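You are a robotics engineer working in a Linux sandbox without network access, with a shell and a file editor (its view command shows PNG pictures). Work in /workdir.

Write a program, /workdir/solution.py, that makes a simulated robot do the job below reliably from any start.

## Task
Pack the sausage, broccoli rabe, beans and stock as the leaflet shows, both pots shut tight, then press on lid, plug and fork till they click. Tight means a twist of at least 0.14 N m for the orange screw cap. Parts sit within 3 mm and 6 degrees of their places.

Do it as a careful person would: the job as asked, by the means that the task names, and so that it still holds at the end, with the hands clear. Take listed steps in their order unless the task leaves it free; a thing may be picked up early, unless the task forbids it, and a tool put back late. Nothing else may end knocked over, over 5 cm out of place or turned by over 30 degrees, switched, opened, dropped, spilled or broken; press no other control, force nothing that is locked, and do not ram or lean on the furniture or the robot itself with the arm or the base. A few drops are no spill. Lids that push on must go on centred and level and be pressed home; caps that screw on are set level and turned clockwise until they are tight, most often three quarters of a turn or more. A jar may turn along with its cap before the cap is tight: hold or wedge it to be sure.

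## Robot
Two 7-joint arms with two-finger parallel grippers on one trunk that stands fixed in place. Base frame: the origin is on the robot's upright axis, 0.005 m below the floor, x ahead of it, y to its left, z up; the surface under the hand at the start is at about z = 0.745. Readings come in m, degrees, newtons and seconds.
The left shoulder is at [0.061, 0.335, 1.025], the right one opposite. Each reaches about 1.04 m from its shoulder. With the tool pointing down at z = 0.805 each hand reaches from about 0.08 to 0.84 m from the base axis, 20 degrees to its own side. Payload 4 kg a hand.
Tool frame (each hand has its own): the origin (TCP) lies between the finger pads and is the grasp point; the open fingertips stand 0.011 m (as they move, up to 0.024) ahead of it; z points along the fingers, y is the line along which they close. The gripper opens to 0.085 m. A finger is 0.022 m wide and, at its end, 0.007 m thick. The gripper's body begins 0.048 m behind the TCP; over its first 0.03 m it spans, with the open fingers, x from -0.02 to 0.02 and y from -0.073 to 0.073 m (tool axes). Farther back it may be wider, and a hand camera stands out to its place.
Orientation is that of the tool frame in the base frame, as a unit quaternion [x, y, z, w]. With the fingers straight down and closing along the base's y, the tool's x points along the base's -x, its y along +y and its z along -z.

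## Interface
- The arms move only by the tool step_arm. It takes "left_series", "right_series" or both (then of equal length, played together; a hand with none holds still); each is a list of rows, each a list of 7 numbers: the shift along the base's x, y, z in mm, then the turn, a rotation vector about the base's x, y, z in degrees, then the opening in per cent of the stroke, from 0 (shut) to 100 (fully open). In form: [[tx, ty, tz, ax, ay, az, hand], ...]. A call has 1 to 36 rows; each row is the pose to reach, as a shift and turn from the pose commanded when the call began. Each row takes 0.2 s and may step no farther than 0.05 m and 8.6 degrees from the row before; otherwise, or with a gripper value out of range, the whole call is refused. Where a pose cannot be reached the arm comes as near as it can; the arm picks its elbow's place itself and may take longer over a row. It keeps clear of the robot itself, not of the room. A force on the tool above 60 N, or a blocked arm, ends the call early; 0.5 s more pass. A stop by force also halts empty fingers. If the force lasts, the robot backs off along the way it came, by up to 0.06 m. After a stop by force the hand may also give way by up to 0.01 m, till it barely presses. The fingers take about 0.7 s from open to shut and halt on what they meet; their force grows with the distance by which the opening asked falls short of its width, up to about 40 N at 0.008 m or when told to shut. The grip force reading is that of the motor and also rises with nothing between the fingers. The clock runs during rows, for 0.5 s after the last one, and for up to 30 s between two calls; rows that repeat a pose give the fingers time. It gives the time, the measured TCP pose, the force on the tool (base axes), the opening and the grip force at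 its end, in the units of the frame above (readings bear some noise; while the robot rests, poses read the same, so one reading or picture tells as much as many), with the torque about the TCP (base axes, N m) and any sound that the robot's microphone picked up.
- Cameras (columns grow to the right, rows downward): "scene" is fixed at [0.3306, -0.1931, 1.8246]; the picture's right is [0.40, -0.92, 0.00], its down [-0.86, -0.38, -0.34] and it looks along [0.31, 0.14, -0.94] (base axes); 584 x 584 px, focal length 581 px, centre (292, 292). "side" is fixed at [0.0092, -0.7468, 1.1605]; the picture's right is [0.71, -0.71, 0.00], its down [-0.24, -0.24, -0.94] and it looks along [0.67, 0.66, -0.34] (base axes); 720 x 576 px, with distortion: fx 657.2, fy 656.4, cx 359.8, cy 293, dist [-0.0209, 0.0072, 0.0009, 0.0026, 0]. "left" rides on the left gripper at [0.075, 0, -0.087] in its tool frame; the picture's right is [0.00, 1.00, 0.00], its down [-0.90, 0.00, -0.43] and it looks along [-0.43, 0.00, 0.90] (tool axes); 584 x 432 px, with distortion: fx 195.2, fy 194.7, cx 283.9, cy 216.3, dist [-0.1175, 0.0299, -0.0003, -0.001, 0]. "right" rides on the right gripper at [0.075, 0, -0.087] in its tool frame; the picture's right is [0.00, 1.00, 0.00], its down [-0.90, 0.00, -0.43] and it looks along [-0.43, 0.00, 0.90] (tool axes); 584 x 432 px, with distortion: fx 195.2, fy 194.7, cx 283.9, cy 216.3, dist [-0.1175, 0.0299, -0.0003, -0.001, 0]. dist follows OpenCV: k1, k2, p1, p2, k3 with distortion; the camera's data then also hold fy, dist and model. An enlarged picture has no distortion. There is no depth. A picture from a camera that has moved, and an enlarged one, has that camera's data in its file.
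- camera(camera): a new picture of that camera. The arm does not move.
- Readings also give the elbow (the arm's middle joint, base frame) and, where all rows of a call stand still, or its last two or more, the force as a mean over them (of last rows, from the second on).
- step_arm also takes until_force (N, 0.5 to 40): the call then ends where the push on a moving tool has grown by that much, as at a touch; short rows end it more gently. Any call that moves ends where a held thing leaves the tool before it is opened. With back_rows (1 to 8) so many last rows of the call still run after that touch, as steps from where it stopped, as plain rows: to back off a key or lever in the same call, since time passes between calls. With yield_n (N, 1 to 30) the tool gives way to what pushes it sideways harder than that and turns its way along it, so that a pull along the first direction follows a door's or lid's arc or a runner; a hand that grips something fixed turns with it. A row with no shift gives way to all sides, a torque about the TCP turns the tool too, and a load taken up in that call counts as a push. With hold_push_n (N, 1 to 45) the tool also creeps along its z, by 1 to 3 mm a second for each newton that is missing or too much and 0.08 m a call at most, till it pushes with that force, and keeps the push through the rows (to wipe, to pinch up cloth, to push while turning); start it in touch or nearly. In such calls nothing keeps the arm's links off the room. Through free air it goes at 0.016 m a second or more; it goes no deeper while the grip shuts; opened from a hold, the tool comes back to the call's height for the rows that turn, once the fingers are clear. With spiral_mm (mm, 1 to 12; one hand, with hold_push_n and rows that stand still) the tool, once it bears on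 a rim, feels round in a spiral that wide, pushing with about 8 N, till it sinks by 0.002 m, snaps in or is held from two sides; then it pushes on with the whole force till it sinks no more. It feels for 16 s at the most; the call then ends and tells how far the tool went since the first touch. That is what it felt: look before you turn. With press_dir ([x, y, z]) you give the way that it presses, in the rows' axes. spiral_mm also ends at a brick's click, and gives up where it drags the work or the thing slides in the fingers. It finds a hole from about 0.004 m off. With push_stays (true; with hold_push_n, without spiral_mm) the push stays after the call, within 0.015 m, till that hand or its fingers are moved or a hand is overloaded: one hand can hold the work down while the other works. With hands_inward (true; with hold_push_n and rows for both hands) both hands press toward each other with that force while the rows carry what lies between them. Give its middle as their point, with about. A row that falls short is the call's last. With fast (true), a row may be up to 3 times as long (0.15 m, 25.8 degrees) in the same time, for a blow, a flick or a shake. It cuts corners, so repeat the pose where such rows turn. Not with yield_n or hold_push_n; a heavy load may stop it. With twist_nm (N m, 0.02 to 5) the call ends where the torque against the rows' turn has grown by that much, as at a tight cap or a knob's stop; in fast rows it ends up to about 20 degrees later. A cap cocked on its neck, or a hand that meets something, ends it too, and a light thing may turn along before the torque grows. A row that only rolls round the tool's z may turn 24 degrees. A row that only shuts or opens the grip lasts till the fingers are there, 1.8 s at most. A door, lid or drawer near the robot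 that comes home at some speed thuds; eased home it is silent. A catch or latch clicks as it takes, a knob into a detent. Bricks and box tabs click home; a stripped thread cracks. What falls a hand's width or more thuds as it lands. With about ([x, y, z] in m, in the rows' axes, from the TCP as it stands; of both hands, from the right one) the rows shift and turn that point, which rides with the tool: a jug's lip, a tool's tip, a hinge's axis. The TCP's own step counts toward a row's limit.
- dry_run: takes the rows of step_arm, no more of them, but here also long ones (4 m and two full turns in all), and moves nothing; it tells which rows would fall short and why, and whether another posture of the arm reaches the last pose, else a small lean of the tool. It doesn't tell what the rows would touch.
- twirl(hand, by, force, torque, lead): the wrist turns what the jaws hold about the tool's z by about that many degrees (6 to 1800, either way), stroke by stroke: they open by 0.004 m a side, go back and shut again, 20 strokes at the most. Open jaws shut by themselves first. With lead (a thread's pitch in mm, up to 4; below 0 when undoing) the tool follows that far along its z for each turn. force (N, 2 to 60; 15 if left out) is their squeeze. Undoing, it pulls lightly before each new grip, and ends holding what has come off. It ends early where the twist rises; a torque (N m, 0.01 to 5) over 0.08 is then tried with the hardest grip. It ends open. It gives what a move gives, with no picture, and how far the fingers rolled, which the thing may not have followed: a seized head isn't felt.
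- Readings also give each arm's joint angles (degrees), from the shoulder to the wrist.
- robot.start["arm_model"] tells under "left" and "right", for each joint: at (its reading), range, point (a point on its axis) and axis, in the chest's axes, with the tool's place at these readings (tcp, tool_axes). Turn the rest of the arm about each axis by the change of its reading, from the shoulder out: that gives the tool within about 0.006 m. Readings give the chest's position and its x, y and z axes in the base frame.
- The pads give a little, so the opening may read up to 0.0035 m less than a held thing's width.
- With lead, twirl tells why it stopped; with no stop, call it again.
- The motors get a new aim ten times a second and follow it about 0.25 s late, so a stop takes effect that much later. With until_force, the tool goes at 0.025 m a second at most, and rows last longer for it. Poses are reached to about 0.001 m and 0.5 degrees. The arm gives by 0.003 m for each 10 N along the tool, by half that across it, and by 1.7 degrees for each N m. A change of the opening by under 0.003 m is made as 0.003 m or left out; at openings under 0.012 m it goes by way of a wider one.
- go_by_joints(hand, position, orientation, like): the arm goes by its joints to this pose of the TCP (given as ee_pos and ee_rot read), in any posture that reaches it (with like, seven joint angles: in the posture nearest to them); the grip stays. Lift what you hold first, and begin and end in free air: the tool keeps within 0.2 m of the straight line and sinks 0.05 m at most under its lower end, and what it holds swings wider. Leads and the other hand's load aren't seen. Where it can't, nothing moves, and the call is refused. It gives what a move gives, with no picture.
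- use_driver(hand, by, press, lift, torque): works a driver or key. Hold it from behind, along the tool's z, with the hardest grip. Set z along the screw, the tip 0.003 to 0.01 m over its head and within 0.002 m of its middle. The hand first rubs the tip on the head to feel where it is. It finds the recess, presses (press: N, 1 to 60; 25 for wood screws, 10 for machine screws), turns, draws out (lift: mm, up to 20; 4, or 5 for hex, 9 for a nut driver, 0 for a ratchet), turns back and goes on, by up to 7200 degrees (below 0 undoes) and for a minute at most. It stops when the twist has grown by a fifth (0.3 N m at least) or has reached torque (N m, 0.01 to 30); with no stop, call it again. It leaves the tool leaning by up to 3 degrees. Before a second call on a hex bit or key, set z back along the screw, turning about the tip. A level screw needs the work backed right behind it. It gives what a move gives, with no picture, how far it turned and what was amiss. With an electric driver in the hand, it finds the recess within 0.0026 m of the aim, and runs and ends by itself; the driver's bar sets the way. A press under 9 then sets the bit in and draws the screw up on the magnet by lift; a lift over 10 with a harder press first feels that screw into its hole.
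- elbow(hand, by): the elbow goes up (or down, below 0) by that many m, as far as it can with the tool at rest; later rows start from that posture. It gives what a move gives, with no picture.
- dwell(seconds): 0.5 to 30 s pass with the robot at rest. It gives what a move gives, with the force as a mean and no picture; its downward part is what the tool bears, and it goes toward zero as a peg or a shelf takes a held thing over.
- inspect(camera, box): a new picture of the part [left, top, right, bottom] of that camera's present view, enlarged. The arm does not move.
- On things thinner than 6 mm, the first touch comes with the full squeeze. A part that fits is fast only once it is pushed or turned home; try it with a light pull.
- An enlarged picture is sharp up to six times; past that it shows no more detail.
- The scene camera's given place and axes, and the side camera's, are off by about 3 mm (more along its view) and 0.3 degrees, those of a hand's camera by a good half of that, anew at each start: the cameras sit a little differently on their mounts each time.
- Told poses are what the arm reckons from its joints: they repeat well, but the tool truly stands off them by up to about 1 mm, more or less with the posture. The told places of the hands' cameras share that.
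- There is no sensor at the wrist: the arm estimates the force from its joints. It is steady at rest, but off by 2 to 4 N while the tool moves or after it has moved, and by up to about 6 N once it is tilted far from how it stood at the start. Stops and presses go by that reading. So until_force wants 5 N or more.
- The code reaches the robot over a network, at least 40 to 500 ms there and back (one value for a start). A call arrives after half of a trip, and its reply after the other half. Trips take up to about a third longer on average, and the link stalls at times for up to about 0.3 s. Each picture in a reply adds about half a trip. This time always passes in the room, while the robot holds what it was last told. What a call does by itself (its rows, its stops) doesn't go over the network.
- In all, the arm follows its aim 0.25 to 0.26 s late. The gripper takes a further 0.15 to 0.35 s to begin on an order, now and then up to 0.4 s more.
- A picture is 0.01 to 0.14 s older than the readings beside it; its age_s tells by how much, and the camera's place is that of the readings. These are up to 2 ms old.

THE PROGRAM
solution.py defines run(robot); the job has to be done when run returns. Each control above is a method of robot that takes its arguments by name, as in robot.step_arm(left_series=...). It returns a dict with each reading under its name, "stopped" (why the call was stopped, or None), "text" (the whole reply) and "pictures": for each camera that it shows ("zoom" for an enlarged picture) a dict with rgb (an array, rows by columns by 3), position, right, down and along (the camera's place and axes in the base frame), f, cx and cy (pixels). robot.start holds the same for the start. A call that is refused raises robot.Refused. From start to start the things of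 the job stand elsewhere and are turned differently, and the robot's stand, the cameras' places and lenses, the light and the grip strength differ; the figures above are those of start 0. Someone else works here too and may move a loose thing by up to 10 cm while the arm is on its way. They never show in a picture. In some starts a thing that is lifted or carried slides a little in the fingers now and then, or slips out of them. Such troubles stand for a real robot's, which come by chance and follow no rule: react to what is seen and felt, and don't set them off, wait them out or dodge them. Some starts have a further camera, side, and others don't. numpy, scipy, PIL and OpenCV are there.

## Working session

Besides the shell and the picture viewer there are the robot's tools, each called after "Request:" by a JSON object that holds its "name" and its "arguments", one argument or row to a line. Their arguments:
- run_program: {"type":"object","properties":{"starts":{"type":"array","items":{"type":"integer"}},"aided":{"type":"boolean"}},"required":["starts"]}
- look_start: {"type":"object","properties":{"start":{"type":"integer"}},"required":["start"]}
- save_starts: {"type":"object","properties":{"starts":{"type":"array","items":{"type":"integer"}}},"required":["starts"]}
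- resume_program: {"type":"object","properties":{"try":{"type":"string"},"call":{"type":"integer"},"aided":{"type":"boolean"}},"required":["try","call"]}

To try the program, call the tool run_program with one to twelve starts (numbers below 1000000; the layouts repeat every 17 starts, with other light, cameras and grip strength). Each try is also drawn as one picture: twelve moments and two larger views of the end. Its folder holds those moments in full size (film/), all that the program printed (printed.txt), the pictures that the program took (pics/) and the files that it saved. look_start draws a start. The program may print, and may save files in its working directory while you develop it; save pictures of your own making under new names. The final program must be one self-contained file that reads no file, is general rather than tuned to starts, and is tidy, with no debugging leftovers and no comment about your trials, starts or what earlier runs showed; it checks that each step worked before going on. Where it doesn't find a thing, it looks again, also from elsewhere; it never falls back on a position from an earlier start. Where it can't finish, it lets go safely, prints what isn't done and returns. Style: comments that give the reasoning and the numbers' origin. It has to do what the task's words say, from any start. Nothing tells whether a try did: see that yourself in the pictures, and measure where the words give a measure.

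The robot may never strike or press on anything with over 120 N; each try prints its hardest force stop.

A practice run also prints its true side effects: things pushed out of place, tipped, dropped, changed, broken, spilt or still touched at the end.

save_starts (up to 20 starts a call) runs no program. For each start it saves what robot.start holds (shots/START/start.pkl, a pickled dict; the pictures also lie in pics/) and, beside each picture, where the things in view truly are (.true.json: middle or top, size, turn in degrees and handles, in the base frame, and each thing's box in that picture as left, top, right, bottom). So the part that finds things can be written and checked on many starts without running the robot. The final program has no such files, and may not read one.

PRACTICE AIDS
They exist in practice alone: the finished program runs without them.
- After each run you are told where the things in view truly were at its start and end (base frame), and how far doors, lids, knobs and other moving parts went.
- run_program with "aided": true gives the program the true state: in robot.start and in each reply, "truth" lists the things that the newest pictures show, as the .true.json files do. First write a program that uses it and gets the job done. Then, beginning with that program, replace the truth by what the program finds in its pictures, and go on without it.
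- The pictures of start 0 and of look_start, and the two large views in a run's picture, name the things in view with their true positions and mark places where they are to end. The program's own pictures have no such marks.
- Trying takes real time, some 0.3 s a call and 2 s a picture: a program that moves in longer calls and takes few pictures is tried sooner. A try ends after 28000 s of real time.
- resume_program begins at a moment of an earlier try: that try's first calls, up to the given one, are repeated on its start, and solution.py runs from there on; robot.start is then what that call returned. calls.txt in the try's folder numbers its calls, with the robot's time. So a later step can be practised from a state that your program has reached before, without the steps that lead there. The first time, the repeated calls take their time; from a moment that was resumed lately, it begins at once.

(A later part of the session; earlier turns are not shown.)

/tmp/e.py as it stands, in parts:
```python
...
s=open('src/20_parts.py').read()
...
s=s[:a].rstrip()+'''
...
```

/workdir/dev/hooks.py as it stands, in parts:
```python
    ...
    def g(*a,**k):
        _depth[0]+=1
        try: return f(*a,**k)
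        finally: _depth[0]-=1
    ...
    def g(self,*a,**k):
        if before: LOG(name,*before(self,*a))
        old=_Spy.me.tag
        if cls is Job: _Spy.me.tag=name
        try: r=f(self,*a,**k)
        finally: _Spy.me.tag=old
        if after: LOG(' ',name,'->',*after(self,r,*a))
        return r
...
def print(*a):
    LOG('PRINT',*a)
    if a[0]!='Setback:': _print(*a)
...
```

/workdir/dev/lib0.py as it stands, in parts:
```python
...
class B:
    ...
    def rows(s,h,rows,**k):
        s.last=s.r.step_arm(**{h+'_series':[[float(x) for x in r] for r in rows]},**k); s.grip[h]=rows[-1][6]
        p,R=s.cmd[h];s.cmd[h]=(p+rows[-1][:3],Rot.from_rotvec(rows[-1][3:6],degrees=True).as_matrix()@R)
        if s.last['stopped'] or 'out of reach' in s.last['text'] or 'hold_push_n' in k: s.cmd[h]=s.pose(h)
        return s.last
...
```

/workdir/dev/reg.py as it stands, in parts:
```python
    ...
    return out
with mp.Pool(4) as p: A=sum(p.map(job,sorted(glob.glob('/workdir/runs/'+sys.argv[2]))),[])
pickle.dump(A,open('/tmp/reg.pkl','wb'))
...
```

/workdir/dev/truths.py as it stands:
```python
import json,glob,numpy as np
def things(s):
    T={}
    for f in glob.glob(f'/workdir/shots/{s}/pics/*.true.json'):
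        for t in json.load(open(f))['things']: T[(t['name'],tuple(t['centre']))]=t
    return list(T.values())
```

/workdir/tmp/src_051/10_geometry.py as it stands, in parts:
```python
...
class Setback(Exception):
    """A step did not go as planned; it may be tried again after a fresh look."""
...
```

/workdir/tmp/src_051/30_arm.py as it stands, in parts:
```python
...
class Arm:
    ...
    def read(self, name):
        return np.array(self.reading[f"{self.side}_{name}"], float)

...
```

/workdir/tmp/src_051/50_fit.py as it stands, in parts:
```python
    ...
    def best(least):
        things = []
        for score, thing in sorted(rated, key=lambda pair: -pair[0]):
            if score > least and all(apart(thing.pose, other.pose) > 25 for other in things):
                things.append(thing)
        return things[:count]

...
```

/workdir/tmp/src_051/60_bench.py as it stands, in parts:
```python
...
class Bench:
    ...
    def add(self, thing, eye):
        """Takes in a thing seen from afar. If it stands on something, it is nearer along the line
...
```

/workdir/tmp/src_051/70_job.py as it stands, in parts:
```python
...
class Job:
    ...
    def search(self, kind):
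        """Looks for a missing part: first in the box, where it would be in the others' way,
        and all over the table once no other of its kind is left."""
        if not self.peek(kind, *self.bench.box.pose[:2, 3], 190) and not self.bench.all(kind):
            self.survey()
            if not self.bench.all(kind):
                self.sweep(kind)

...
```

View /tmp/s.png

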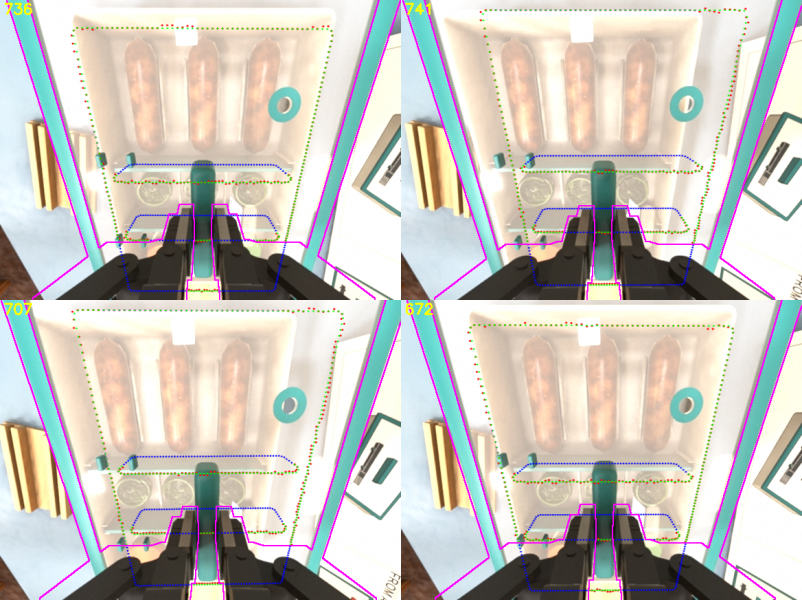

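```bash
cd /workdir/dev && cat > raw.py <<'P'
import sys,glob,cv2,numpy as np
ims=[]
for a in sys.argv[1:]:
    if 'start' in a: d='/workdir/runs/'+a;continue
    f=glob.glob(d+'/film/%s_*.png'%a[1:].zfill(2))[0] if a[0]=='f' else glob.glob(d+'/pics/%03d_*.png'%int(a))[0]
    im=cv2.imread(f);s=400/im.shape[0];im=cv2.resize(im,None,fx=s,fy=s)[:,:540]
    im=np.pad(im,((0,400-im.shape[0]),(0,max(0,440-im.shape[1])),(0,0)))
    cv2.putText(im,a,(5,20),0,.7,(0,255,255),2);ims.append(im)
w=max(i.shape[1] for i in ims);ims=[np.pad(i,((0,0),(0,w-i.shape[1]),(0,0))) for i in ims]
c=2 if len(ims) in(2,4) else min(3,len(ims))
while len(ims)%c: ims.append(ims[0]*0)
cv2.imwrite('/tmp/s.png',np.vstack([np.hstack(ims[i:i+c]) for i in range(0,len(ims),c)]))
P
python raw.py 051_start357 615 681 685 691 694 699; sed -n 319,378p ../src/70_job.py; sed -n 538,556p ../src/70_job.py;  sed -n 632,770p ../src/70_job.py
```

```text
    def pick(self, thing, plan, replan):
        """Takes the thing. Gives the plan as made anew after a close look, or None if that look
        calls for another move altogether."""
        arm, kind, bench = plan.arm, thing.kind, self.bench
        arm.jaws(plan.grip.hold.width + 24)
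        self.go(arm, arm.within_reach(shift(z=HOVER) @ plan.take @ plan.grip.pose))
        first, doubt = self.measure(arm, thing)
        thing.pose[2, 3] = max(thing.pose[2, 3], bench.level)
        plan = not thing.odd and replan()
        if not plan or plan.arm is not arm:
            return None
        tool, stance, hold = plan.take @ plan.grip.pose, inv(thing.pose) @ plan.take, plan.grip.hold
        arm.jaws(max((min(hold.free + more, STROKE) for more in (20, 12, 6, 2)),
                     key=lambda gap: min(bench.room(tool, gap, bench.others(thing)), 2)))
        self.go(arm, shift(z=HOVER) @ tool)
        thing.odd = True        # should anything go wrong from here on
        if not arm.lower(shift(z=4) @ tool, 0):
            raise Setback(f"something is in the way of the fingers at the {kind.name}")
        # A last look: someone may just have moved it, and two pictures tell its height.
        second = self.look_at(arm, kind, thing.pose)
        if (fit([second], kind, thing.pose, doubt, 4)[1] < SURE - 0.15
                and likeness(second, kind, thing.pose) < 0.75 * likeness(first, kind, thing.pose)):
            raise bench.lose(thing, "has been moved")
        thing.pose = fit([first, second], kind, thing.pose, doubt, 4)[0]
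        thing.pose[2, 3] = max(thing.pose[2, 3], bench.level)
        if hold.feel:       # the fingertips come down as the jaws shut
            arm.jaws(hold.free + 2)
        arm.lower(shift(z=-hold.feel) @ thing.pose @ stance @ plan.grip.pose, 3 + hold.feel)
        if not arm.grip(hold):
            raise Setback(f"the jaws missed the {kind.name}")
        thing.pose, thing.examined, thing.jammed = thing.pose @ stance, False, False
        self.load, self.in_hand = (arm, thing), inv(arm.aim) @ thing.pose
        bench.handled.add(kind.part)
        if not bench.wanted(LID) and not bench.in_box(thing):      # out from under the lid's rim
            lid = [other for other in bench.others(thing) if other.kind is LID]
            shell = apply(shift(z=RIM - 4) @ thing.pose, kind.shell)
            aside = max([(0, 0, 2), *rings((10, 2), count=8)],
                        key=lambda aside: min(bench.clearance(shell + aside, lid), 6))
            if any(aside[:2]):
                arm.line(shift(*aside) @ arm.aim)
        return plan

    def let_go(self):
        (arm, thing), self.load = self.load, None
        thing.pose, thing.odd = arm.pose @ self.in_hand, False
        arm.jaws(arm.hold.free)
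        arm.rise(HOVER)

    def hover(self, leave):
        """Carries the load to above where it is to be left, clear of the box and all in it."""
        arm = self.load[0]
        lift = max(self.bench.top + 12 - leave[2, 3], 45 if self.load[1].kind is LID else 25)
        self.go(arm, arm.within_reach(shift(z=lift) @ leave @ inv(self.in_hand)))

    def set_down(self, leave):
        arm = self.load[0]
        self.hover(leave)
        arm.lower(shift(z=-1) @ leave @ inv(self.in_hand), 10)
        self.let_go()

    def fill(self, thing, plan, place):
        """Puts one part in its place and looks how it sits."""
        bench, arms, goal = self.bench, [plan.arm], self.bench.box.pose @ place.pose
        plan = self.pick(thing, plan, lambda: bench.plan_hand_over(self.arms, thing, goal)
                         if thing.kind.upright else bench.plan(arms, thing, goal, True, 0))
        if not plan:
            return
        if plan.then:
            self.hand_over(plan)
            plan = plan.then
        arm, clicks = plan.arm, plan.arm.clicks
        self.seat(inv(goal) @ plan.leave, place)
        if thing.kind is CAP:       # start the thread while the jaws keep the cap level
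            arm.follow([shift(z=-2) @ arm.aim @ self.in_hand @ turn(z=-angle) @ inv(self.in_hand)
                        for angle in np.linspace(0, CAP_START, 8)])
        self.let_go()
        thing.clicked = place.push > 0 and arm.clicks > clicks
        self.check(arm, thing, place)

    def recover(self):
        """After a setback: a load goes back to where it was taken, and the hands go up."""
        if self.load:
            arm, thing = self.load
            arm.rise(max(self.bench.top + 12 - (arm.aim @ self.in_hand)[2, 3], 0))
            try:
                self.measure_load()
            except Setback:
                if not arm.holds():     # it has fallen, most likely not far
                    self.load = None
                    self.jostled |= apart(arm.aim, self.bench.box.pose) < 180
                    self.bench.things.remove(thing)
                    arm.jaws(STROKE)
                    self.peek(thing.kind, *arm.aim[:2, 3], 130)
            if self.load:
                self.set_down(self.bench.refuge(arm, thing, Grip(arm.hold, inv(self.in_hand))))
        for arm in self.arms:
            if (short := self.bench.top + 40 - arm.aim[2, 3]) > 0:
                if arm.opening < arm.gap - 1:       # the jaws are shut on something
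                    arm.jaws(arm.gap + 4)
                arm.rise(short)

    def persist(self, action, tries):
        """Repeats an action till it reports that it is done, with a fresh look after a setback."""
        failed = False
        while True:
            try:
                if failed:
                    self.recover()
                    if self.bench.overview:
                        self.bench.upset = True
                        self.survey()
                failed = False
                if action():
                    return
            except (Setback, self.robot.Refused, *NO_FIT) as trouble:
                print("Setback:", trouble)
                failed, tries = True, tries - (0.3 if isinstance(trouble, Miss) else 1)
            tries -= 0.2        # a round that gets nowhere must not go on for ever either
            if tries <= 0:
                raise Defeat("too many setbacks")

    def prepare(self):
        """Finds the box, calibrates all cameras on it, and finds the rest."""
        bench = self.bench
        bench.things = self.spot(self.overlook(), BOX, 1)
        if not bench.things:
            self.sweep(BOX)
        for arm in sorted(self.arms, key=lambda arm: arm.polar(bench.box.pose)[1]):
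            self.calibrate(arm)
        self.park(self.arms)
        seen, support = hunt(self.enlarge(BOX, bench.box.pose), BOX, bench.box.pose, FLAT)
        if support > 0.4:       # the rim is faint from so far, but it is known to be there
            self.scene.error = shift(*between(seen, bench.box.pose)[:3]) @ self.scene.error
        self.survey()
        return True

    def advance(self, last):
        """One move toward filling the places of all steps up to the last; true once they are
        filled. Taking a part out of the box again is delicate, so after some tries it stays, and
        is reported."""
        bench = self.bench
        for step in STEPS[:STEPS.index(last) + 1]:
            if places := [place for place in step if place not in bench.packed]:
                break
        else:
            if not (self.jostled and bench.wanted(LID)):
                return True
            self.review()
            return False
        for kind in dict.fromkeys(place.kind for place in places):
            if len(bench.all(kind)) < bench.wanted(kind):
                self.search(kind)
            for thing in bench.all(kind):
                if thing.odd:
                    self.examine(thing)
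        for place in places:
            for thing in filter(bench.in_box, bench.all(place.kind)):
                misfit = 0 if thing.clicked else bench.misfit(thing, place)
                if misfit < NEAR_ENOUGH + 0.1 * min(thing.corrections, 3) ** 2 and not thing.jammed:
                    self.flaws[place] = "sits a little off its place" if misfit > 1 else None
                    self.fasten(thing, place)
                    return False
        for thing in bench.all(places[0].kind):     # there is hardly room to take a bundle again
            if (thing.kind is BUNDLE and (way := bench.way_home(thing)) is not None
                    and (tilt(thing.pose) < 3 or thing.corrections % 3 < 2)):
                thing.corrections += 1
                self.drag(thing, way)
                return False
        thing, plan, place = bench.choose(self.arms, places)
        thing.corrections += bench.in_box(thing) or not plan
        if ((not plan or step is STEPS[1]) and bench.box.corrections < 3
                and (goal := bench.handier(self.arms)) is not None):
            bench.box.home = bench.box.pose if bench.box.home is None else bench.box.home
            bench.box.corrections += 1
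            self.slide_box(goal)
        elif not plan and not thing.examined:
            self.examine(thing)
        elif not plan and thing.corrections > 9:
            raise Defeat(f"the {thing.kind.name} is stuck")
        elif not plan:
            self.drag(thing)
        elif place:
            self.fill(thing, plan, place)
        elif any(apart(arm.aim, arm.home) > 20 for arm in self.arms):
            self.survey()           # a free spot is chosen from a fresh picture only
        else:
            self.put_aside(thing, plan)
        return False

    def put_box_back(self):
        box = self.bench.box
        if box.home is not None:
            off = between(box.home, box.pose)
            excess = max(norm(off[:2]) / STRAY, abs(off[5]) / 26)
            if excess > 1:
                self.slide_box(moved(box.home, off * 0.8 / excess))
                return False
        self.park(self.arms)
        return True

    def run(self):
        try:
            self.persist(self.prepare, 3)
            for step in STEPS:
                self.persist(lambda: self.advance(step), 5 + 3 * len(step))
            self.persist(self.put_box_back, 3)
        except Defeat as reason:
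            with contextlib.suppress(Setback, self.robot.Refused, *NO_FIT):
                self.recover()
                self.park(self.arms)
            left = [place.kind.name for place in PLACES if place not in self.bench.packed]
            print(f"Not done ({reason}):", ", ".join(left) or "sliding the box back")
        for place in filter(self.flaws.get, PLACES):
            print(f"Not done: the {place.kind.name} {self.flaws[place]}")


def run(robot):
    Job(robot).run()
```

View /tmp/s.png

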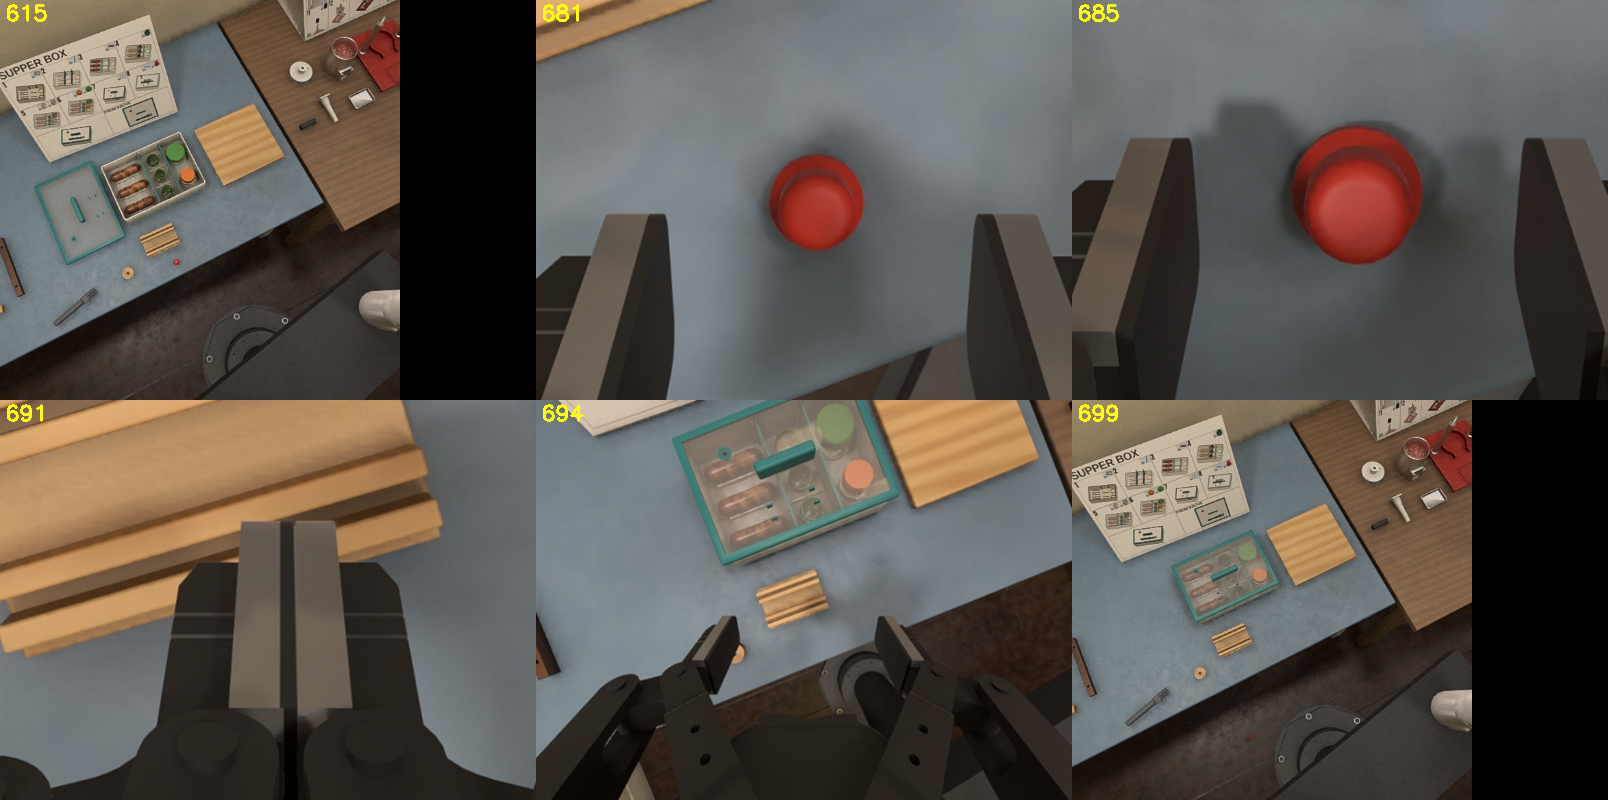

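```bash
cd /workdir && for d in runs/0{27,32,34,35,40,41,42,43,44,45,46,47,48}_*; do [ -f $d/log.txt ] || continue; grep -q "_ONLY\|probe" $d/solution.py && continue; echo $d; done > /tmp/nat.txt; wc -l /tmp/nat.txt; d=$(head -20 /tmp/nat.txt | tail -1); grep -n -m12 "pick\|left the" $d/log.txt | cut -c1-200; sed -n 18,49p src/70_job.py; grep -n "def grip" -A32 src/30_arm.py; grep -n "PLUG" src/20_parts.py
```

```text
67 /tmp/nat.txt
70:   64 pick ===== divider right cost 2.93 [34.4, 641.8, 794.6, -0.0, -0.0, 43.1] [17.6, 653.7, 793.2, 0.0, -0.0, -28.0]
77:  114   pick -> gap 3.9 F 36.2 cost 2.95 [34.5, 641.3, 794.7, 0.0, 0.0, 43.2] drop 0.0
90:  131 pick ===== divider right cost 3.09 [37.1, 615.1, 794.6, -0.0, -0.0, 40.4] [22.5, 687.8, 793.6, -0.0, 0.0, -32.8]
97:  150   pick -> gap 3.9 F 35.5 cost 3.11 [37.2, 614.5, 794.7, -0.0, -0.0, 40.5] drop 0.0
110:  167 pick ===== sausage right cost 6.48 [-8.6, 450.4, 770.5, -0.0, -0.0, -49.4] [28.9, 676.0, 781.3, -0.0, -0.0, 50.9]
117:  189   pick -> gap 23.8 F 9.1 cost 6.51 [-9.0, 451.0, 770.7, 0.0, 0.0, -48.5] drop 7.0
129:  208 pick ===== sausage right cost 10.8 [6.3, 692.3, 782.4, 0.0, -0.0, -13.2] [25.5, 711.8, 777.3, -0.0, -0.0, 54.2]
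136:  228   pick -> gap 23.8 F 9.0 cost 9.11 [6.0, 704.5, 782.3, -0.0, -0.0, -13.1] drop 3.0
138:  231    #131 step_arm ['stopped in row 14 (right hand): the held thing left the tool']
139:  231 PRINT Setback: the right arm was stopped: stopped in row 14 (right hand): the held thing left the tool; the commanded pose is now the measured one
200:  260 pick ===== sausage right cost 23.38 [14.6, 702.3, 821.5, 14.0, -21.3, -119.9] [22.5, 745.4, 782.0, 13.4, -16.3, 59.2]
207:  285   pick -> gap 25.0 F 12.2 cost 22.96 [14.5, 700.8, 821.9, 14.1, -21.2, -119.7] drop 5.09
    def travel(self, arm, goal):
        """Brings the hand to the goal, over all things and round the leaflet."""
        points = hand_points(round(arm.opening))[::3]
        if self.load and self.load[0] is arm:
            points = np.vstack([points, apply(self.in_hand, self.load[1].kind.shell)])
        below = max(pose[2, 3] - apply(pose, points)[:, 2].min() for pose in (arm.aim, goal))
        leaflets = self.bench.all(LEAFLET)
        for inward in (0, 60, 120, 200):
            poses = arm.route(goal, self.bench.top + 12 + below, inward)
            rooms = [self.bench.clearance(apply(pose, points), leaflets) for pose in poses]
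            if min(rooms) >= min(15, rooms[0] - 2, rooms[-1] - 2):
                break
        if not arm.follow(poses) and arm.reading["stopped"]:
            raise Setback(f"the {arm.side} arm was stopped: {arm.reading['stopped']}")
        arm.raise_elbow()
        if norm(between(arm.aim, goal)) > 1 and not arm.line(goal):
            raise Setback(f"the {arm.side} arm falls short")

    def park(self, arms):
        for arm in arms:
            if norm(between(arm.aim, arm.home)) > 20:
                self.travel(arm, arm.home)
                arm.unwind()

    def go(self, arm, goal):
        self.park([other for other in self.arms if other is not arm])
        way = between(arm.aim, goal)
        if norm(way[:2]) > 15 or norm(way[3:]) > 12:
            self.travel(arm, goal)
        elif norm(way) > 0.2:
            arm.line(goal)

214:    def grip(self, hold):
215-        """Shuts the jaws on a part no harder than it needs: a bundle is up to 4 mm narrower one
216-        way than another. The jaws make no step under 3 mm, so each new try starts from open."""
217-        self.hold = hold
218-        for tighter in (0, 1.3, 2.6) if hold.squeeze else (0,):
219-            if tighter:
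220-                self.jaws(hold.free)
221-            self.jaws(hold.squeeze - tighter)
222-            if self.read("gripper_force") > 4.6:
223-                break
224-        if not self.holds():
225-            self.jaws(hold.free)
226-        return self.holds()
227-
228-    def holds(self):
229-        return (max(0.87 * self.hold.width - 1.5, 0.6) < self.gap < self.hold.width + 5.5
230-                and self.read("gripper_force") > 2)
231-
232-    def raise_elbow(self):
233-        """Turning the tool lets the elbow sink sideways; the reach checks assume it is up."""
234-        if abs(self.read("joint angles")[2]) > 20 and apart(self.aim, self.home) > 20:
235-            self.reading = self.robot.elbow(hand=self.side, by=0.3)
236-
237-    def unwind(self):
238-        """At home: back to the plain posture, shoulder forward and elbow up, if there is a way.
239-        A move by the joints swings the hand about, so it is made nowhere else."""
240-        with contextlib.suppress(self.robot.Refused):
241-            self.reading = self.robot.go_by_joints(
242-                hand=self.side, position=(self.home[:3, 3] / 1000).tolist(),
243-                orientation=Rotation.from_matrix(self.home[:3, :3]).as_quat().tolist(),
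244-                like=[-60.0 * self.outward, 11.0, 0.0, 103.0, 0.0, 66.0, 0.0])
245-            self.aim = self.pose if self.reading["stopped"] else self.home
196:PLUG = Kind("plug",
232:    PLUG.fallen(shift(z=7.8) @ turn(y=99) @ shift(z=-11), 360),
279:    PLUG: [Hold(9.5, 13, 0, 20)],
299:    FALLEN[PLUG]: [Hold(1.6, 14, 0, 22, (8,)), Hold(2.5, 20, 0, 28, angle=90, cost=15)],
320:    [Place(PLUG, shift(*VENT, LID_TOP - 3.5), 2.5, 20)],
```

```bash
cd /workdir && python - <<'P'
import re,collections
picks=collections.Counter();sl=collections.Counter();rows=collections.defaultdict(list);runs=collections.Counter()
for d in open('/tmp/nat.txt').read().split():
    cur=None
    for l in open(d+'/log.txt'):
        m=re.search(r'pick ===== (.*?) (left|right) cost',l)
        if m: cur=m.group(1)
        if 'pick -> gap' in l: picks[cur]+=1
        m=re.search(r'PRINT Setback.*row (\d+).*left the tool',l)
        if m: sl[cur]+=1;rows[cur].append((d[5:].replace('_start','/'),int(m.group(1))));runs[d]+=1
for k in picks: print(k,picks[k],sl[k],rows[k])
print(collections.Counter(runs.values()))
P
grep -n "def route" -A36 src/30_arm.py; sed -n 196,203p src/20_parts.py
```

```text
divider 140 7 [('032/304', 5), ('040/330', 19), ('040/335', 24), ('041/344', 22), ('041/350', 7), ('048/5088', 6), ('048/5088', 10)]
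sausage 220 5 [('027/206', 11), ('032/306', 14), ('034/316', 11), ('040/334', 5), ('041/342', 8)]
broccoli rabe 241 12 [('027/202', 5), ('027/202', 19), ('027/205', 12), ('027/211', 16), ('032/304', 8), ('032/307', 5), ('040/334', 14), ('040/335', 8), ('040/335', 8), ('041/345', 18), ('048/341', 13), ('048/5070', 20)]
stock pot 63 1 [('032/306', 6)]
bean pot 62 2 [('040/335', 5), ('041/339', 11)]
orange cap 60 1 [('032/307', 10)]
green lid 64 4 [('027/201', 10), ('027/204', 11), ('034/319', 5), ('041/339', 11)]
box lid 69 1 [('034/321', 5)]
plug 58 0 []
fork 58 1 [('027/201', 12)]
BROCCOLI RABE 4 0 []
PLUG 11 1 [('041/341', 20)]
STOCK POT 2 0 []
Broccoli Rabe 1 0 []
DIVIDER 6 1 [('040/330', 12)]
Counter({1: 14, 2: 9, 4: 1})
145:    def route(self, goal, height, inward=0.0):
146-        """Poses up to the height, round the shoulder and down to the goal, bowed inward by that
147-        much. Going by azimuth and twist keeps the last joint off its stop; starting and ending
148-        softly keeps open pots calm."""
149-        start, end = self.polar(self.aim), self.polar(goal)
150-        if abs(start[5]) > 140 and start[5] * self.outward * self.read("joint angles")[6] > 0:
151-            start[5] -= 360 * np.sign(start[5])     # the joint is wound the other way round
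152-        corners = np.array([start, start, end, end])
153-        corners[1:3, 2] = np.maximum(corners[1:3, 2], height)
154-        poses = []
155-        for a, b, bow in zip(corners, corners[1:], (0, inward, 0)):
156-            way = b - a
157-            length = norm([np.radians(way[0]) * max(a[1], b[1]), abs(way[1]) + np.pi * bow, way[2]])
158-            angle = abs(way[0] + way[5]) + norm(way[3:5]) + abs(way[0]) * np.radians(
159-                max(norm(a[3:5]), norm(b[3:5])))
160-            if length > 0.5 or angle > 0.2:
161-                speed = np.convolve(np.ones(int(max(length / 40, angle / 6.5)) + 1), np.ones(3))
162-                for share in np.cumsum(speed) / speed.sum():
163-                    polar = a + way * share
164-                    polar[1] -= bow * np.sin(np.pi * share)
165-                    poses.append(self.within_reach(self.from_polar(*polar)))
166-        return poses + [goal] * 2
167-
168-    def lower(self, goal, slow):
169-        """Straight down to the goal or to a touch, the last stretch at 7 mm a second so that the
170-        touch is gentle. 6 N is just above what the force reading strays by."""
171-        slow = np.clip(self.aim[2, 3] - goal[2, 3], 0, slow)
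172-        poses = [shift(z=height) @ goal for height in np.arange(0, slow, 1.4)[::-1]]
173-        return self.follow(self.towards(shift(z=slow) @ goal, 5) + poses + [goal], until_force=6.0)
174-
175-    def rise(self, by):
176-        return self.line(self.within_reach(shift(z=by) @ self.aim))
177-
178-    def loaded(self, force):
179-        """The aim that makes the tool, now just touching, push down with about that force.
180-        The arm gives by 1 mm for each newton at 870 mm from the shoulder and less nearer in. It
181-        also gives outward; aiming a third as far inward keeps the box from sliding."""
PLUG = Kind("plug",
            [Edge(RED, [rings((8.9, 3.5), (8.9, 7.5)), rings((6.9, 8), (6.9, 17.1), (5, 20))],
                  "patch")],
            [drum(9, (0, 20))])
FORK = Kind("fork",
            [Edge(GREY, [grid((-69.8, 24), (-6.7, 6.7), (1.5, 11)),
                         grid((23.9, 69.7), (-10.7, 10.7), (5.5, 7.5))])],
            [block((-70, 22), (-7, 7), (0, 13)), block((22, 70), (-11, 11), (0, 8))],
```

```bash
cd /workdir/dev && cat > judge.py <<'P'
"""stdin: START then 16 groups 'x y z yaw' separated by ; in the reply's order"""
import sys,numpy as np
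N='box div div sau bun sau bun sau bun bean stock green cap lid plug fork'.split()
P=dict(div=([(-14.9,0),(52.6,0)],-1,180),sau=([(-70,y) for y in(0,54,-54)],-11.5,180),bun=([(18.8,y) for y in(0,54,-54)],-10,0),bean=([(88.8,40)],-6,0),stock=([(88.8,-42)],-2,0),green=([(88.8,40)],9.6,0),cap=([(88.8,-42)],17,0),lid=([(0,0)],37.2,360),plug=([(-70,45)],39,0),fork=([(10,-52)],39,360))
for l in sys.stdin:
    if not l.strip(): continue
    s,r=l.split(':');g=[np.array(x.split(),float) for x in r.split(';')];assert len(g)==16,s
    b=g[0];best=None
    for da in np.linspace(-.5,.5,11):
        a=np.radians(b[3]+da);R=np.array([[np.cos(a),np.sin(a)],[-np.sin(a),np.cos(a)]]);E=[];used=set()
        for n,v in zip(N[1:],g[1:]):
            q=R@(v[:2]-b[:2]);pl,z,sym=P[n];p=min(pl,key=lambda p:np.hypot(*(q-p)));used.add((n,p))
            E.append((np.hypot(*(q-p)),abs(v[2]-b[2]-z),abs((v[3]-b[3]+sym/2)%sym-sym/2) if sym else 0,n))
        c=sum(e[0]**2 for e in E if e[3] in('bean','stock','plug','green','cap'))
        if best is None or c<best[0]: best=c,E,len(used)
    E=best[1];print(s,'places',best[2],*['%s %.1f (%s)'%(t,*max((e[i],e[3]) for e in E)) for i,t in enumerate(('xy','z','yaw'))],'| over 2:',[(e[3],round(float(e[0]),1)) for e in E if e[0]>2])
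P
cat > ../tmp/e051.txt <<'P'
351:677 146 777 -80;687 94 776 100;675 161 776 100;611 205 765 -80;733 137 767 0;664 214 765 101;628 118 767 0;719 224 765 100;681 127 767 0;733 65 771 0;651 50 775 45;733 65 786 0;651 50 794 53;677 146 814 -80;709 223 816 0;628 127 816 -79
352:616 154 770 -79;626 102 769 101;613 169 769 101;603 222 758 -79;566 126 760 0;657 232 758 -79;620 136 760 0;548 211 758 101;671 146 760 0;672 74 764 0;590 59 768 -2;672 74 780 0;590 59 787 -138;616 154 807 -79;647 231 809 0;566 135 809 -79
353:726 135 758 -79;736 83 757 101;724 149 757 101;713 202 747 -79;729 115 748 0;765 212 747 101;782 127 748 0;659 193 747 101;677 106 748 0;782 54 752 0;701 39 756 -5;782 54 768 0;701 39 775 -166;726 135 795 -79;757 212 797 0;677 115 797 -79
354:742 -134 759 -116;749 -121 758 -116;718 -182 758 -116;821 -95 748 64;685 -127 749 0;771 -71 748 -116;733 -152 749 0;723 -47 748 65;782 -174 749 0;739 -232 753 0;665 -197 757 84;739 -232 769 0;665 -197 776 -156;742 -134 796 -116;813 -90 798 0;690 -120 798 -116
355:650 123 759 81;648 109 758 81;659 175 758 81;694 45 747 -99;600 149 749 0;639 55 747 -99;707 134 749 0;586 63 747 -99;654 142 749 0;624 217 753 0;705 204 757 -52;624 217 768 0;705 204 776 -107;650 123 796 81;595 61 798 0;703 125 798 81
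356:655 157 760 -61;682 111 759 119;648 170 759 119;573 192 749 -61;617 115 750 0;622 217 749 119;664 141 750 0;670 244 749 119;712 167 750 0;733 98 754 0;661 59 758 6;733 98 770 0;661 59 777 -56;655 157 798 -61;661 240 800 0;614 123 800 -61
358:745 83 765 -91;742 31 764 89;745 98 764 89;692 154 753 -91;691 65 755 0;745 153 753 89;799 63 755 0;803 152 754 -91;744 65 755 0;783 -7 759 0;700 -5 763 74;783 -7 774 0;700 -5 782 69;745 83 802 -91;792 152 803 0;692 75 803 -92
359:560 131 767 -83;566 78 766 97;559 146 766 97;550 200 756 -83;510 107 757 0;497 193 756 97;617 119 757 0;606 208 756 97;563 111 757 0;611 48 761 0;529 37 765 -175;611 48 777 0;529 37 784 -166;560 131 805 -83;596 206 806 0;509 114 806 -83
360:608 3 768 -94;609 17 767 86;604 -50 767 -94;667 69 757 -94;607 -15 758 0;613 73 757 -94;661 -20 758 0;559 78 757 -94;553 -12 758 0;641 -89 762 0;558 -84 766 88;641 -89 778 0;558 -84 785 175;608 3 805 -94;657 69 807 0;555 -4 807 -94
361:711 335 769 104;715 321 768 104;699 387 768 104;676 254 758 104;758 366 759 0;729 267 758 104;707 353 759 0;781 280 758 104;653 340 759 0;651 412 763 0;731 431 767 -172;651 412 779 0;731 431 786 -147;711 335 806 104;684 256 808 0;759 357 808 103
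362:711 110 761 -82;717 57 760 98;709 124 760 98;648 172 749 -83;660 84 751 0;755 186 749 97;766 98 751 0;700 179 749 97;714 92 751 0;763 27 755 0;681 15 759 -53;763 27 770 0;681 15 778 -123;711 110 798 -82;746 185 800 0;661 93 800 -82
P
python judge.py < ../tmp/e051.txt; grep -n "JUDGE" -B28 hooks.py | head -60; grep -h JUDGE ../runs/0{40,34,32}_*/printed.txt | cut -c1-260
```

```text
351 places 15 xy 1.5 (sau) z 0.6 (green) yaw 1.0 (sau) | over 2: []
352 places 15 xy 2.9 (sau) z 0.5 (sau) yaw 0.0 (stock) | over 2: [('sau', 2.9)]
353 places 15 xy 2.1 (sau) z 0.5 (sau) yaw 0.0 (stock) | over 2: [('sau', 2.1)]
354 places 15 xy 1.4 (stock) z 0.5 (sau) yaw 1.0 (sau) | over 2: []
355 places 15 xy 1.5 (sau) z 0.6 (green) yaw 0.0 (stock) | over 2: []
356 places 15 xy 1.7 (div) z 1.0 (plug) yaw 0.0 (stock) | over 2: []
358 places 15 xy 2.2 (sau) z 1.0 (plug) yaw 1.0 (fork) | over 2: [('sau', 2.2)]
359 places 15 xy 1.9 (bun) z 0.8 (lid) yaw 0.0 (stock) | over 2: []
360 places 15 xy 2.1 (stock) z 0.5 (sau) yaw 0.0 (stock) | over 2: [('stock', 2.1), ('cap', 2.1)]
361 places 15 xy 1.5 (sau) z 0.5 (sau) yaw 1.0 (fork) | over 2: []
362 places 15 xy 1.5 (sau) z 0.6 (green) yaw 1.0 (sau) | over 2: []
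49-_wrap(Job,'survey',None,lambda s,r:[(t.kind.name,_terr(t.kind,t.pose)[4:]) for t in s.bench.things])
50-_wrap(Job,'pick',lambda s,t,p,m:['=====',_nm(t.kind),p.arm.side,'cost',p.cost,p.arm.polar(p.take@p.grip.pose),p.arm.polar(p.leave@p.grip.pose)],lambda s,p,t,*a:['gap',p.arm.gap,'F',p.arm.read('gripper_force'),'cost',p.cost,p.arm.polar(p.arm.aim),'drop',p.leave[2,3]-p.goal[2,3]] if p else ['REPLAN'])
51-_wrap(Job,'examine',lambda s,t:[_nm(t.kind),t.pose[:3,3]],lambda s,r,t:[_nm(t.kind),'z',t.pose[2,3]-s.bench.level,_terr(t.kind,t.pose)])
52-_wrap(Job,'check',None,lambda s,r,arm,t,p:[s.bench.misfit(t,p),between(p.pose,inv(s.bench.box.pose)@t.pose)])
53-_wrap(Job,'seat',lambda s,l,p:_rel() if p.kind is CAP else [])
54-_wrap(Job,'touch',None,lambda s,r,arm,*a:[r]+([(s.eyes[arm].look(),_rel())[1]] if _Spy.me.tag=='tighten' and _Spy.truth else []))
55-_wrap(Job,'tighten',lambda *a:_rel(),lambda s,r,arm,cap:(s.eyes[arm].look(),_rel())[1])
56-_wrap(Arm,'lower',None,lambda s,r,g,sl:[r,between(g,s.pose),'F',s.force,'gap',s.gap])
57-_wrap(Arm,'push',lambda s,f:[f,s.pose[2,3]],lambda s,r,f:[s.pose[2,3],s.force])
58-_wrap(Arm,'press',lambda s,f:[f,s.pose[2,3]])
59-_print=print
60-def print(*a):
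61-    LOG('PRINT',*a)
62-    if a[0]!='Setback:': _print(*a)
63-_bn=open('bench.pkl','wb')
64-def _dump(b,arms,places):
65-    _pk.dump(dict(t=_Spy.t,level=b.level,things=[(_nm(t.kind),t.pose) for t in b.things],packed=[PLACES.index(p) for p in b.packed],aims=[a.aim for a in arms],n=b.overview.n,vpose=b.overview.pose,cast=b.overview.camera.cast,covered=np.packbits(b.overview.covered),screens=[]),_bn);_bn.flush();return ['cpu',_time.process_time()]
66-_wrap(Bench,'choose',_dump)
67-_jr=Job.run
68-def _judged(s):
69-    _jr(s);T=s.robot.camera(camera='scene').get('truth')
70-    if not T: return
71-    B=[t for t in T if t['name']=='supper box'][0];by=B['yaw'];by+=np.clip(wrap(heading(s.bench.box.pose[:3,0])-by),-.5,.5);o=[]
72-    for t in T:
73-        k=_NAMES[t['name']]
74-        if k is BOX: continue
75-        r=apply(turn(z=-by),(np.array(t['centre'])-B['centre'])*1000)+[0,0,28-t['size'][2]*500];e=min([r-p.pose[:3,3] for p in PLACES if p.kind is k],key=norm);y=wrap(t['yaw']-B['yaw'],k.period or 1e-3)
76-        if norm(e)>2 or abs(y)>2 or t['tilt']>2 and k is not SAUSAGE: o.append('%s%s y%d t%d'%(k.name[:5],np.round(e,1).tolist(),y,t['tilt']) if norm(e)<30 else k.name[:3])
77:    LOG('PRINT JUDGE',len(T),*o)
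```

```bash
cd /workdir && sed -n 303,334p src/20_parts.py; sed -n 464,487p src/60_bench.py; sed -n 1,40p src/10_geometry.py; for d in runs/040_* runs/041_*; do grep -o "pick ===== \(bean pot\|stock pot\|orange cap\|green lid\)" $d/log.txt | cut -c12-16 | tr '\n' ' '; echo; done | sort | uniq -c
```

```text
@dataclass(frozen=True, eq=False)
class Place:
    """Where a part ends, in the box's axes."""
    kind: Kind
    pose: np.ndarray
    proud: float = 3.0      # how much higher it may stand once it has entered its seat
    push: float = 0.0       # the first push on a part that clicks home


# The leaflet's steps in their order. Within a step the order is free.
STEPS = [
    [Place(DIVIDER, shift(x, 0, FLOOR) @ turn(z=90)) for x in SLOTS],
    [Place(SAUSAGE, shift(-70, lane, FLOOR)) for lane in LANES],
    [Place(BUNDLE, shift(18.8, lane, FLOOR)) for lane in LANES],
    [Place(BEANS, shift(*BEAN_RING, FLOOR)), Place(STOCK, shift(*STOCK_RING, FLOOR))],
    [Place(POT_LID, shift(*BEAN_RING, 30), 4.5, 18), Place(CAP, shift(*STOCK_RING, 37.5), 6.5)],
    [Place(LID, shift(z=LID_TOP - 12.7), 2.7, 30)],
    [Place(PLUG, shift(*VENT, LID_TOP - 3.5), 2.5, 20)],
    [Place(FORK, shift(10, -52, LID_TOP), 6.0, 22)],
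]
PLACES = [place for step in STEPS for place in step]

# From close by a camera often sees only the box's long sides; the dividers then fix the rest.
DIVIDED_BOX = Kind("box", BOX.edges + [Edge(TEAL, [apply(place.pose, DIVIDER.points)])
                                       for place in STEPS[0]], BOX.solids, 360)

HOVER = 60.0        # the hand looks at a part, and comes down on it, from this far above
CAP_START = 40.0    # the cap's first turn, in the jaws; there is no room for them to go round
ON_CAP = 18.0       # the opening at which both fingertips stand on the cap's top
STRAY = 45.0        # how far the box may end from where it stood; the task allows 50
NEAR_ENOUGH = 0.7   # share of the allowed offset; the rest is for the error in measuring it
TIGHT = 0.16        # N m; the task asks for 0.14
    def choose(self, arms, places):
        """The next move toward filling one of these places: a thing, a plan, and the place,
        which is None if the thing only goes to a free spot for now. A part that lies astray in
        the box goes first, as it is in the others' way."""
        pairs = [(thing, place) for place in places for thing in self.all(place.kind)]
        moves = []
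        for thing, place in [pair for pair in pairs if self.in_box(pair[0])] or pairs:
            goal = self.box.pose @ place.pose
            plan = (self.plan_hand_over(arms, thing, goal) if thing.kind in PASSED else
                    None if thing.kind.upright else self.plan(arms, thing, goal, True))
            cost = plan.cost if plan else 1000
            if self.in_box(thing) or thing.kind is DIVIDER:     # one isn't carried over the other
                cost += apart(thing.pose, goal if self.in_box(thing) else self.box.pose) / 2
            moves.append((cost, thing, plan, place))
        _, thing, plan, place = min(moves, key=lambda move: move[0])
        # A bundle that leans can't be taken squarely enough, so it first goes on the flat.
        if plan and thing.kind is BUNDLE and tilt(thing.pose) > 0.5:
            plan.cost += 100
        if not plan or plan.cost > (100 if plan.then or self.in_box(thing) else 12):
            relay = self.relay(arms, thing, self.box.pose @ place.pose)
            if relay and (not plan or relay.cost < plan.cost):
                return thing, relay, None
        return thing, plan, place

"""Pack the supper box as its leaflet shows.

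Order: dividers, sausages, broccoli rabe, both pots, the pots' lids, then the box lid, plug and
fork. Every part goes the same way: it is found by colour and shape, its outline is fitted in
close pictures of a hand camera, a grip is planned that suits both its spot and its place, it is
measured again in the fingers, set down by feel, and looked at once the fingers are off it.

Units are millimetres, degrees and newtons. A pose is a 4 x 4 matrix.
"""
import contextlib
import copy
import itertools
import re
from dataclasses import dataclass, replace
from functools import cached_property, lru_cache

import cv2
import numpy as np
from scipy.spatial import KDTree
from scipy.spatial.transform import Rotation


class Setback(Exception):
    """A step did not go as planned; it may be tried again after a fresh look."""


class Miss(Setback):
    """A thing is not where it was thought to be. That does no harm, so it may happen oftener."""


class Defeat(Exception):
    """The job can't be finished."""


# ------------------------------------------------------------------------------------ geometry

inv = np.linalg.inv
norm = np.linalg.norm


      1 
      2 bean  stock green orang 
      1 bean  stock orang green 
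      1 bean  stock orang green green 
      2 stock bean  green orang 
     13 stock bean  orang green 
      1 stock stock 
      1 stock stock bean  bean  green green orang 
      1 stock stock bean  bean  orang green 
      1 stock stock bean  orang green 
```

View /workdir/runs/051_start358/film.png

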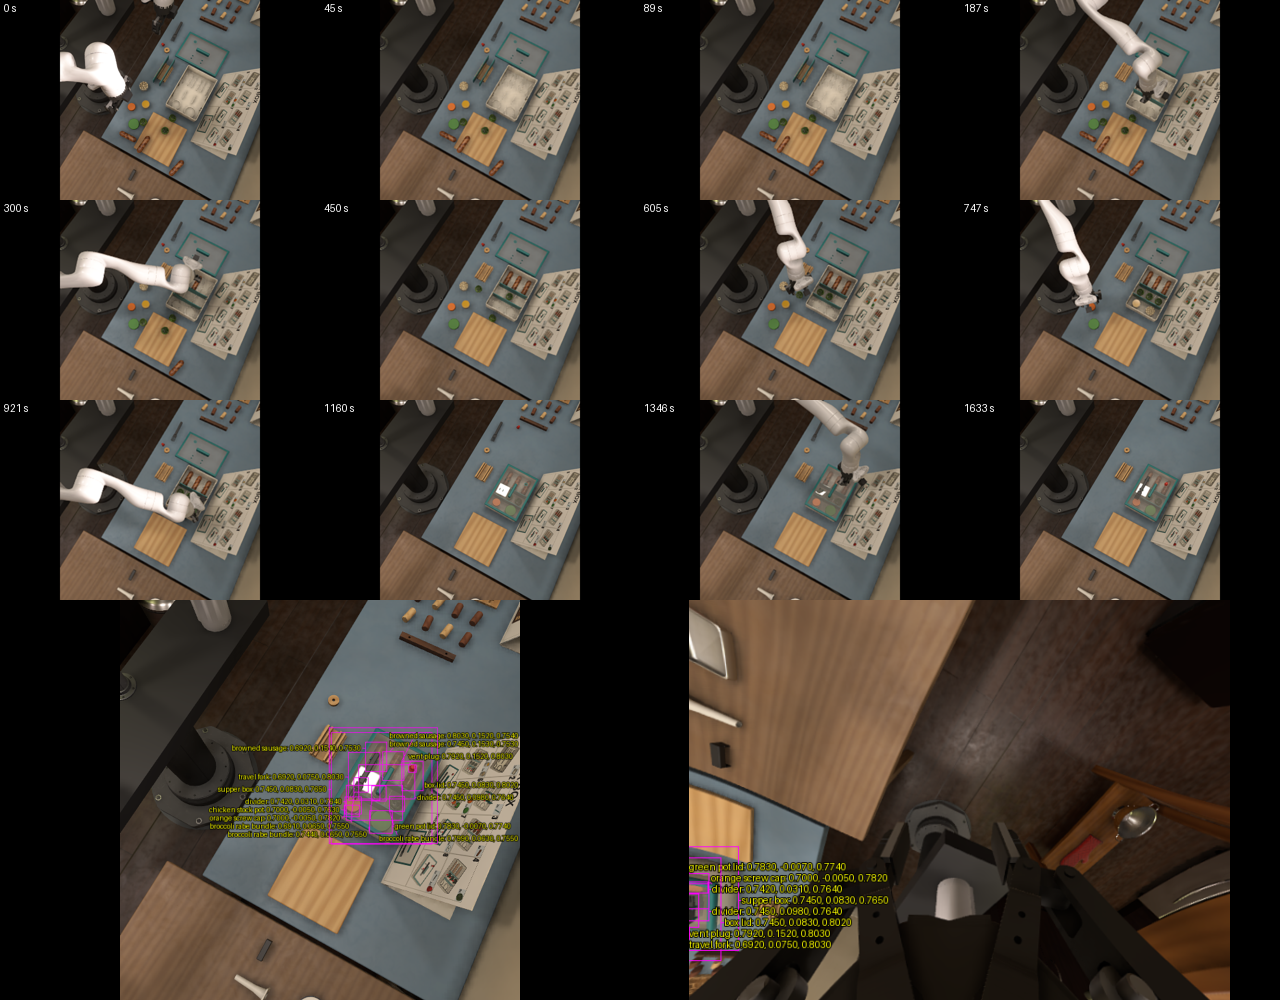

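```bash
cd /workdir && ls tmp | head -40; ls runs | head -8; ls runs/001*/pics runs/002*/pics | head -40; cat dev/plan.py
```

```text
a.png
b.png
c.png
c.py
cal.pkl
col.pkl
col.py
d.png
e.png
e051.txt
ex.pkl
f.py
h.py
l.py
m.py
p1
p2
r.py
sc
src_031
src_032
src_036
src_040
src_041
src_042
src_050
src_051
002_start0
003_start0
004_start6
005_start6
006_start2
006_start6
006_start8
007_start8
runs/002_start0/pics:
000_left.json
000_left.png
000_right.json
000_right.png
000_scene.json
000_scene.png
000_side.json
000_side.png
001_zoom.json
001_zoom.png
002_zoom.json
002_zoom.png
003_zoom.json
003_zoom.png
004_zoom.json
004_zoom.png
005_zoom.json
005_zoom.png
006_zoom.json
006_zoom.png
007_zoom.json
007_zoom.png
008_zoom.json
008_zoom.png
009_zoom.json
009_zoom.png
010_zoom.json
010_zoom.png
011_zoom.json
011_zoom.png
012_zoom.json
012_zoom.png
013_zoom.json
013_zoom.png
014_zoom.json
014_zoom.png
from near import *
from truths import things
import time,types
np.set_printoptions(precision=0)
def setup(s):
    st=pickle.load(open(f'shots/{s}/start.pkl','rb'));rb=types.SimpleNamespace(start=st);arms=[S.Arm(rb,x) for x in('left','right')]
    c=newcam(S);p=st['pictures']['scene'];v=S.View(c,p,S.camera_pose(p),[]);c.balance(v);b=S.Bench();b.overview=v
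    for t in things(s):
        if t['name'] in NAMES:
            P=tpose(S,t)
            if t['tilt']>50 and 'plug' in t['name']: P=S.shift(*np.array(t['centre'])*1000)@S.turn(z=t['yaw'])@S.turn(y=99)@S.shift(z=-10)
            b.things.append(S.Thing(getattr(S,NAMES[t['name']]),P))
    B=b.box.pose;b.level=B[2,3];o=B[:3,1]*np.sign(B[0,1]);h=int(S.heading(o));v.cover(S.BOX,B)
    for P in S.seek(v,S.LEAFLET,B[:3,3]+170*o,200,1,range(h-42,h+43,6)): b.things.append(S.Thing(S.LEAFLET,P))
    for P in S.seek(v,S.BOARD,[600,0,b.level],750): b.things.append(S.Thing(S.BOARD,P))
    D=b.all(S.DIVIDER)
    if D: P=D[0].pose.copy();P[:3,3]=np.mean([d.pose[:3,3] for d in D],0)-[0,0,5];b.things.append(S.Thing(S.RACK,P))
    for t in b.things: v.cover(t.kind,t.pose)
    return b,arms
if __name__=='__main__':
  for s in map(int,sys.argv[1:]):
    b,arms=setup(s);t0=time.time();line=f'{s}:'
    for i,step in enumerate(S.STEPS):
        if i and (P:=b.handier(arms)) is not None: line+=' [%.0f->%.0f %s]'%(b.effort(arms,b.box.pose),b.effort(arms,P),S.between(b.box.pose,P)[[0,1,5]]);b.box.pose=P
        for _ in range(9):
            todo=[p for p in step if p not in b.packed]
            if not todo: break
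            if not any(b.all(p.kind) for p in todo): b.packed+=todo;line+=' ?';break
            t,p,pl=b.choose(arms,todo);line+=' '+t.kind.name[:3]
            if not p: line+=':FAIL';b.things.remove(t);b.packed.append(pl)
            elif pl: line+=':%s%.0f'%(p.arm.side[0],p.cost);b.things.remove(t);b.packed.append(pl)
            else: line+=':%s%.0f>'%(p.arm.side[0],p.cost);t.pose=p.leave if S.tilt(p.leave)>50 else S.levelled(p.leave)
    print(line,'%.0fs'%(time.time()-t0),flush=True)ls: cannot access 'runs/001*/pics': No such file or directory
```

```bash
cd /workdir/dev && python raw.py 002_start0 1 2 3 4 5 6; ls ../shots | tr '\n' ' ' | cut -c1-300
```

```text
0 1 10 11 12 13 14 15 16 2 3 4 5 5000 5001 5002 5003 5004 5005 5006 5007 5008 5009 5010 5011 5012 5013 5014 5015 5016 5017 5018 5019 5020 5021 5022 5023 5024 5025 5026 5027 5028 5029 5030 5031 5032 5033 5034 5035 5036 5037 5038 5039 5040 5041 5042 5043 5044 5045 5046 5047 5048 5049 5050 5051 5052 50
```

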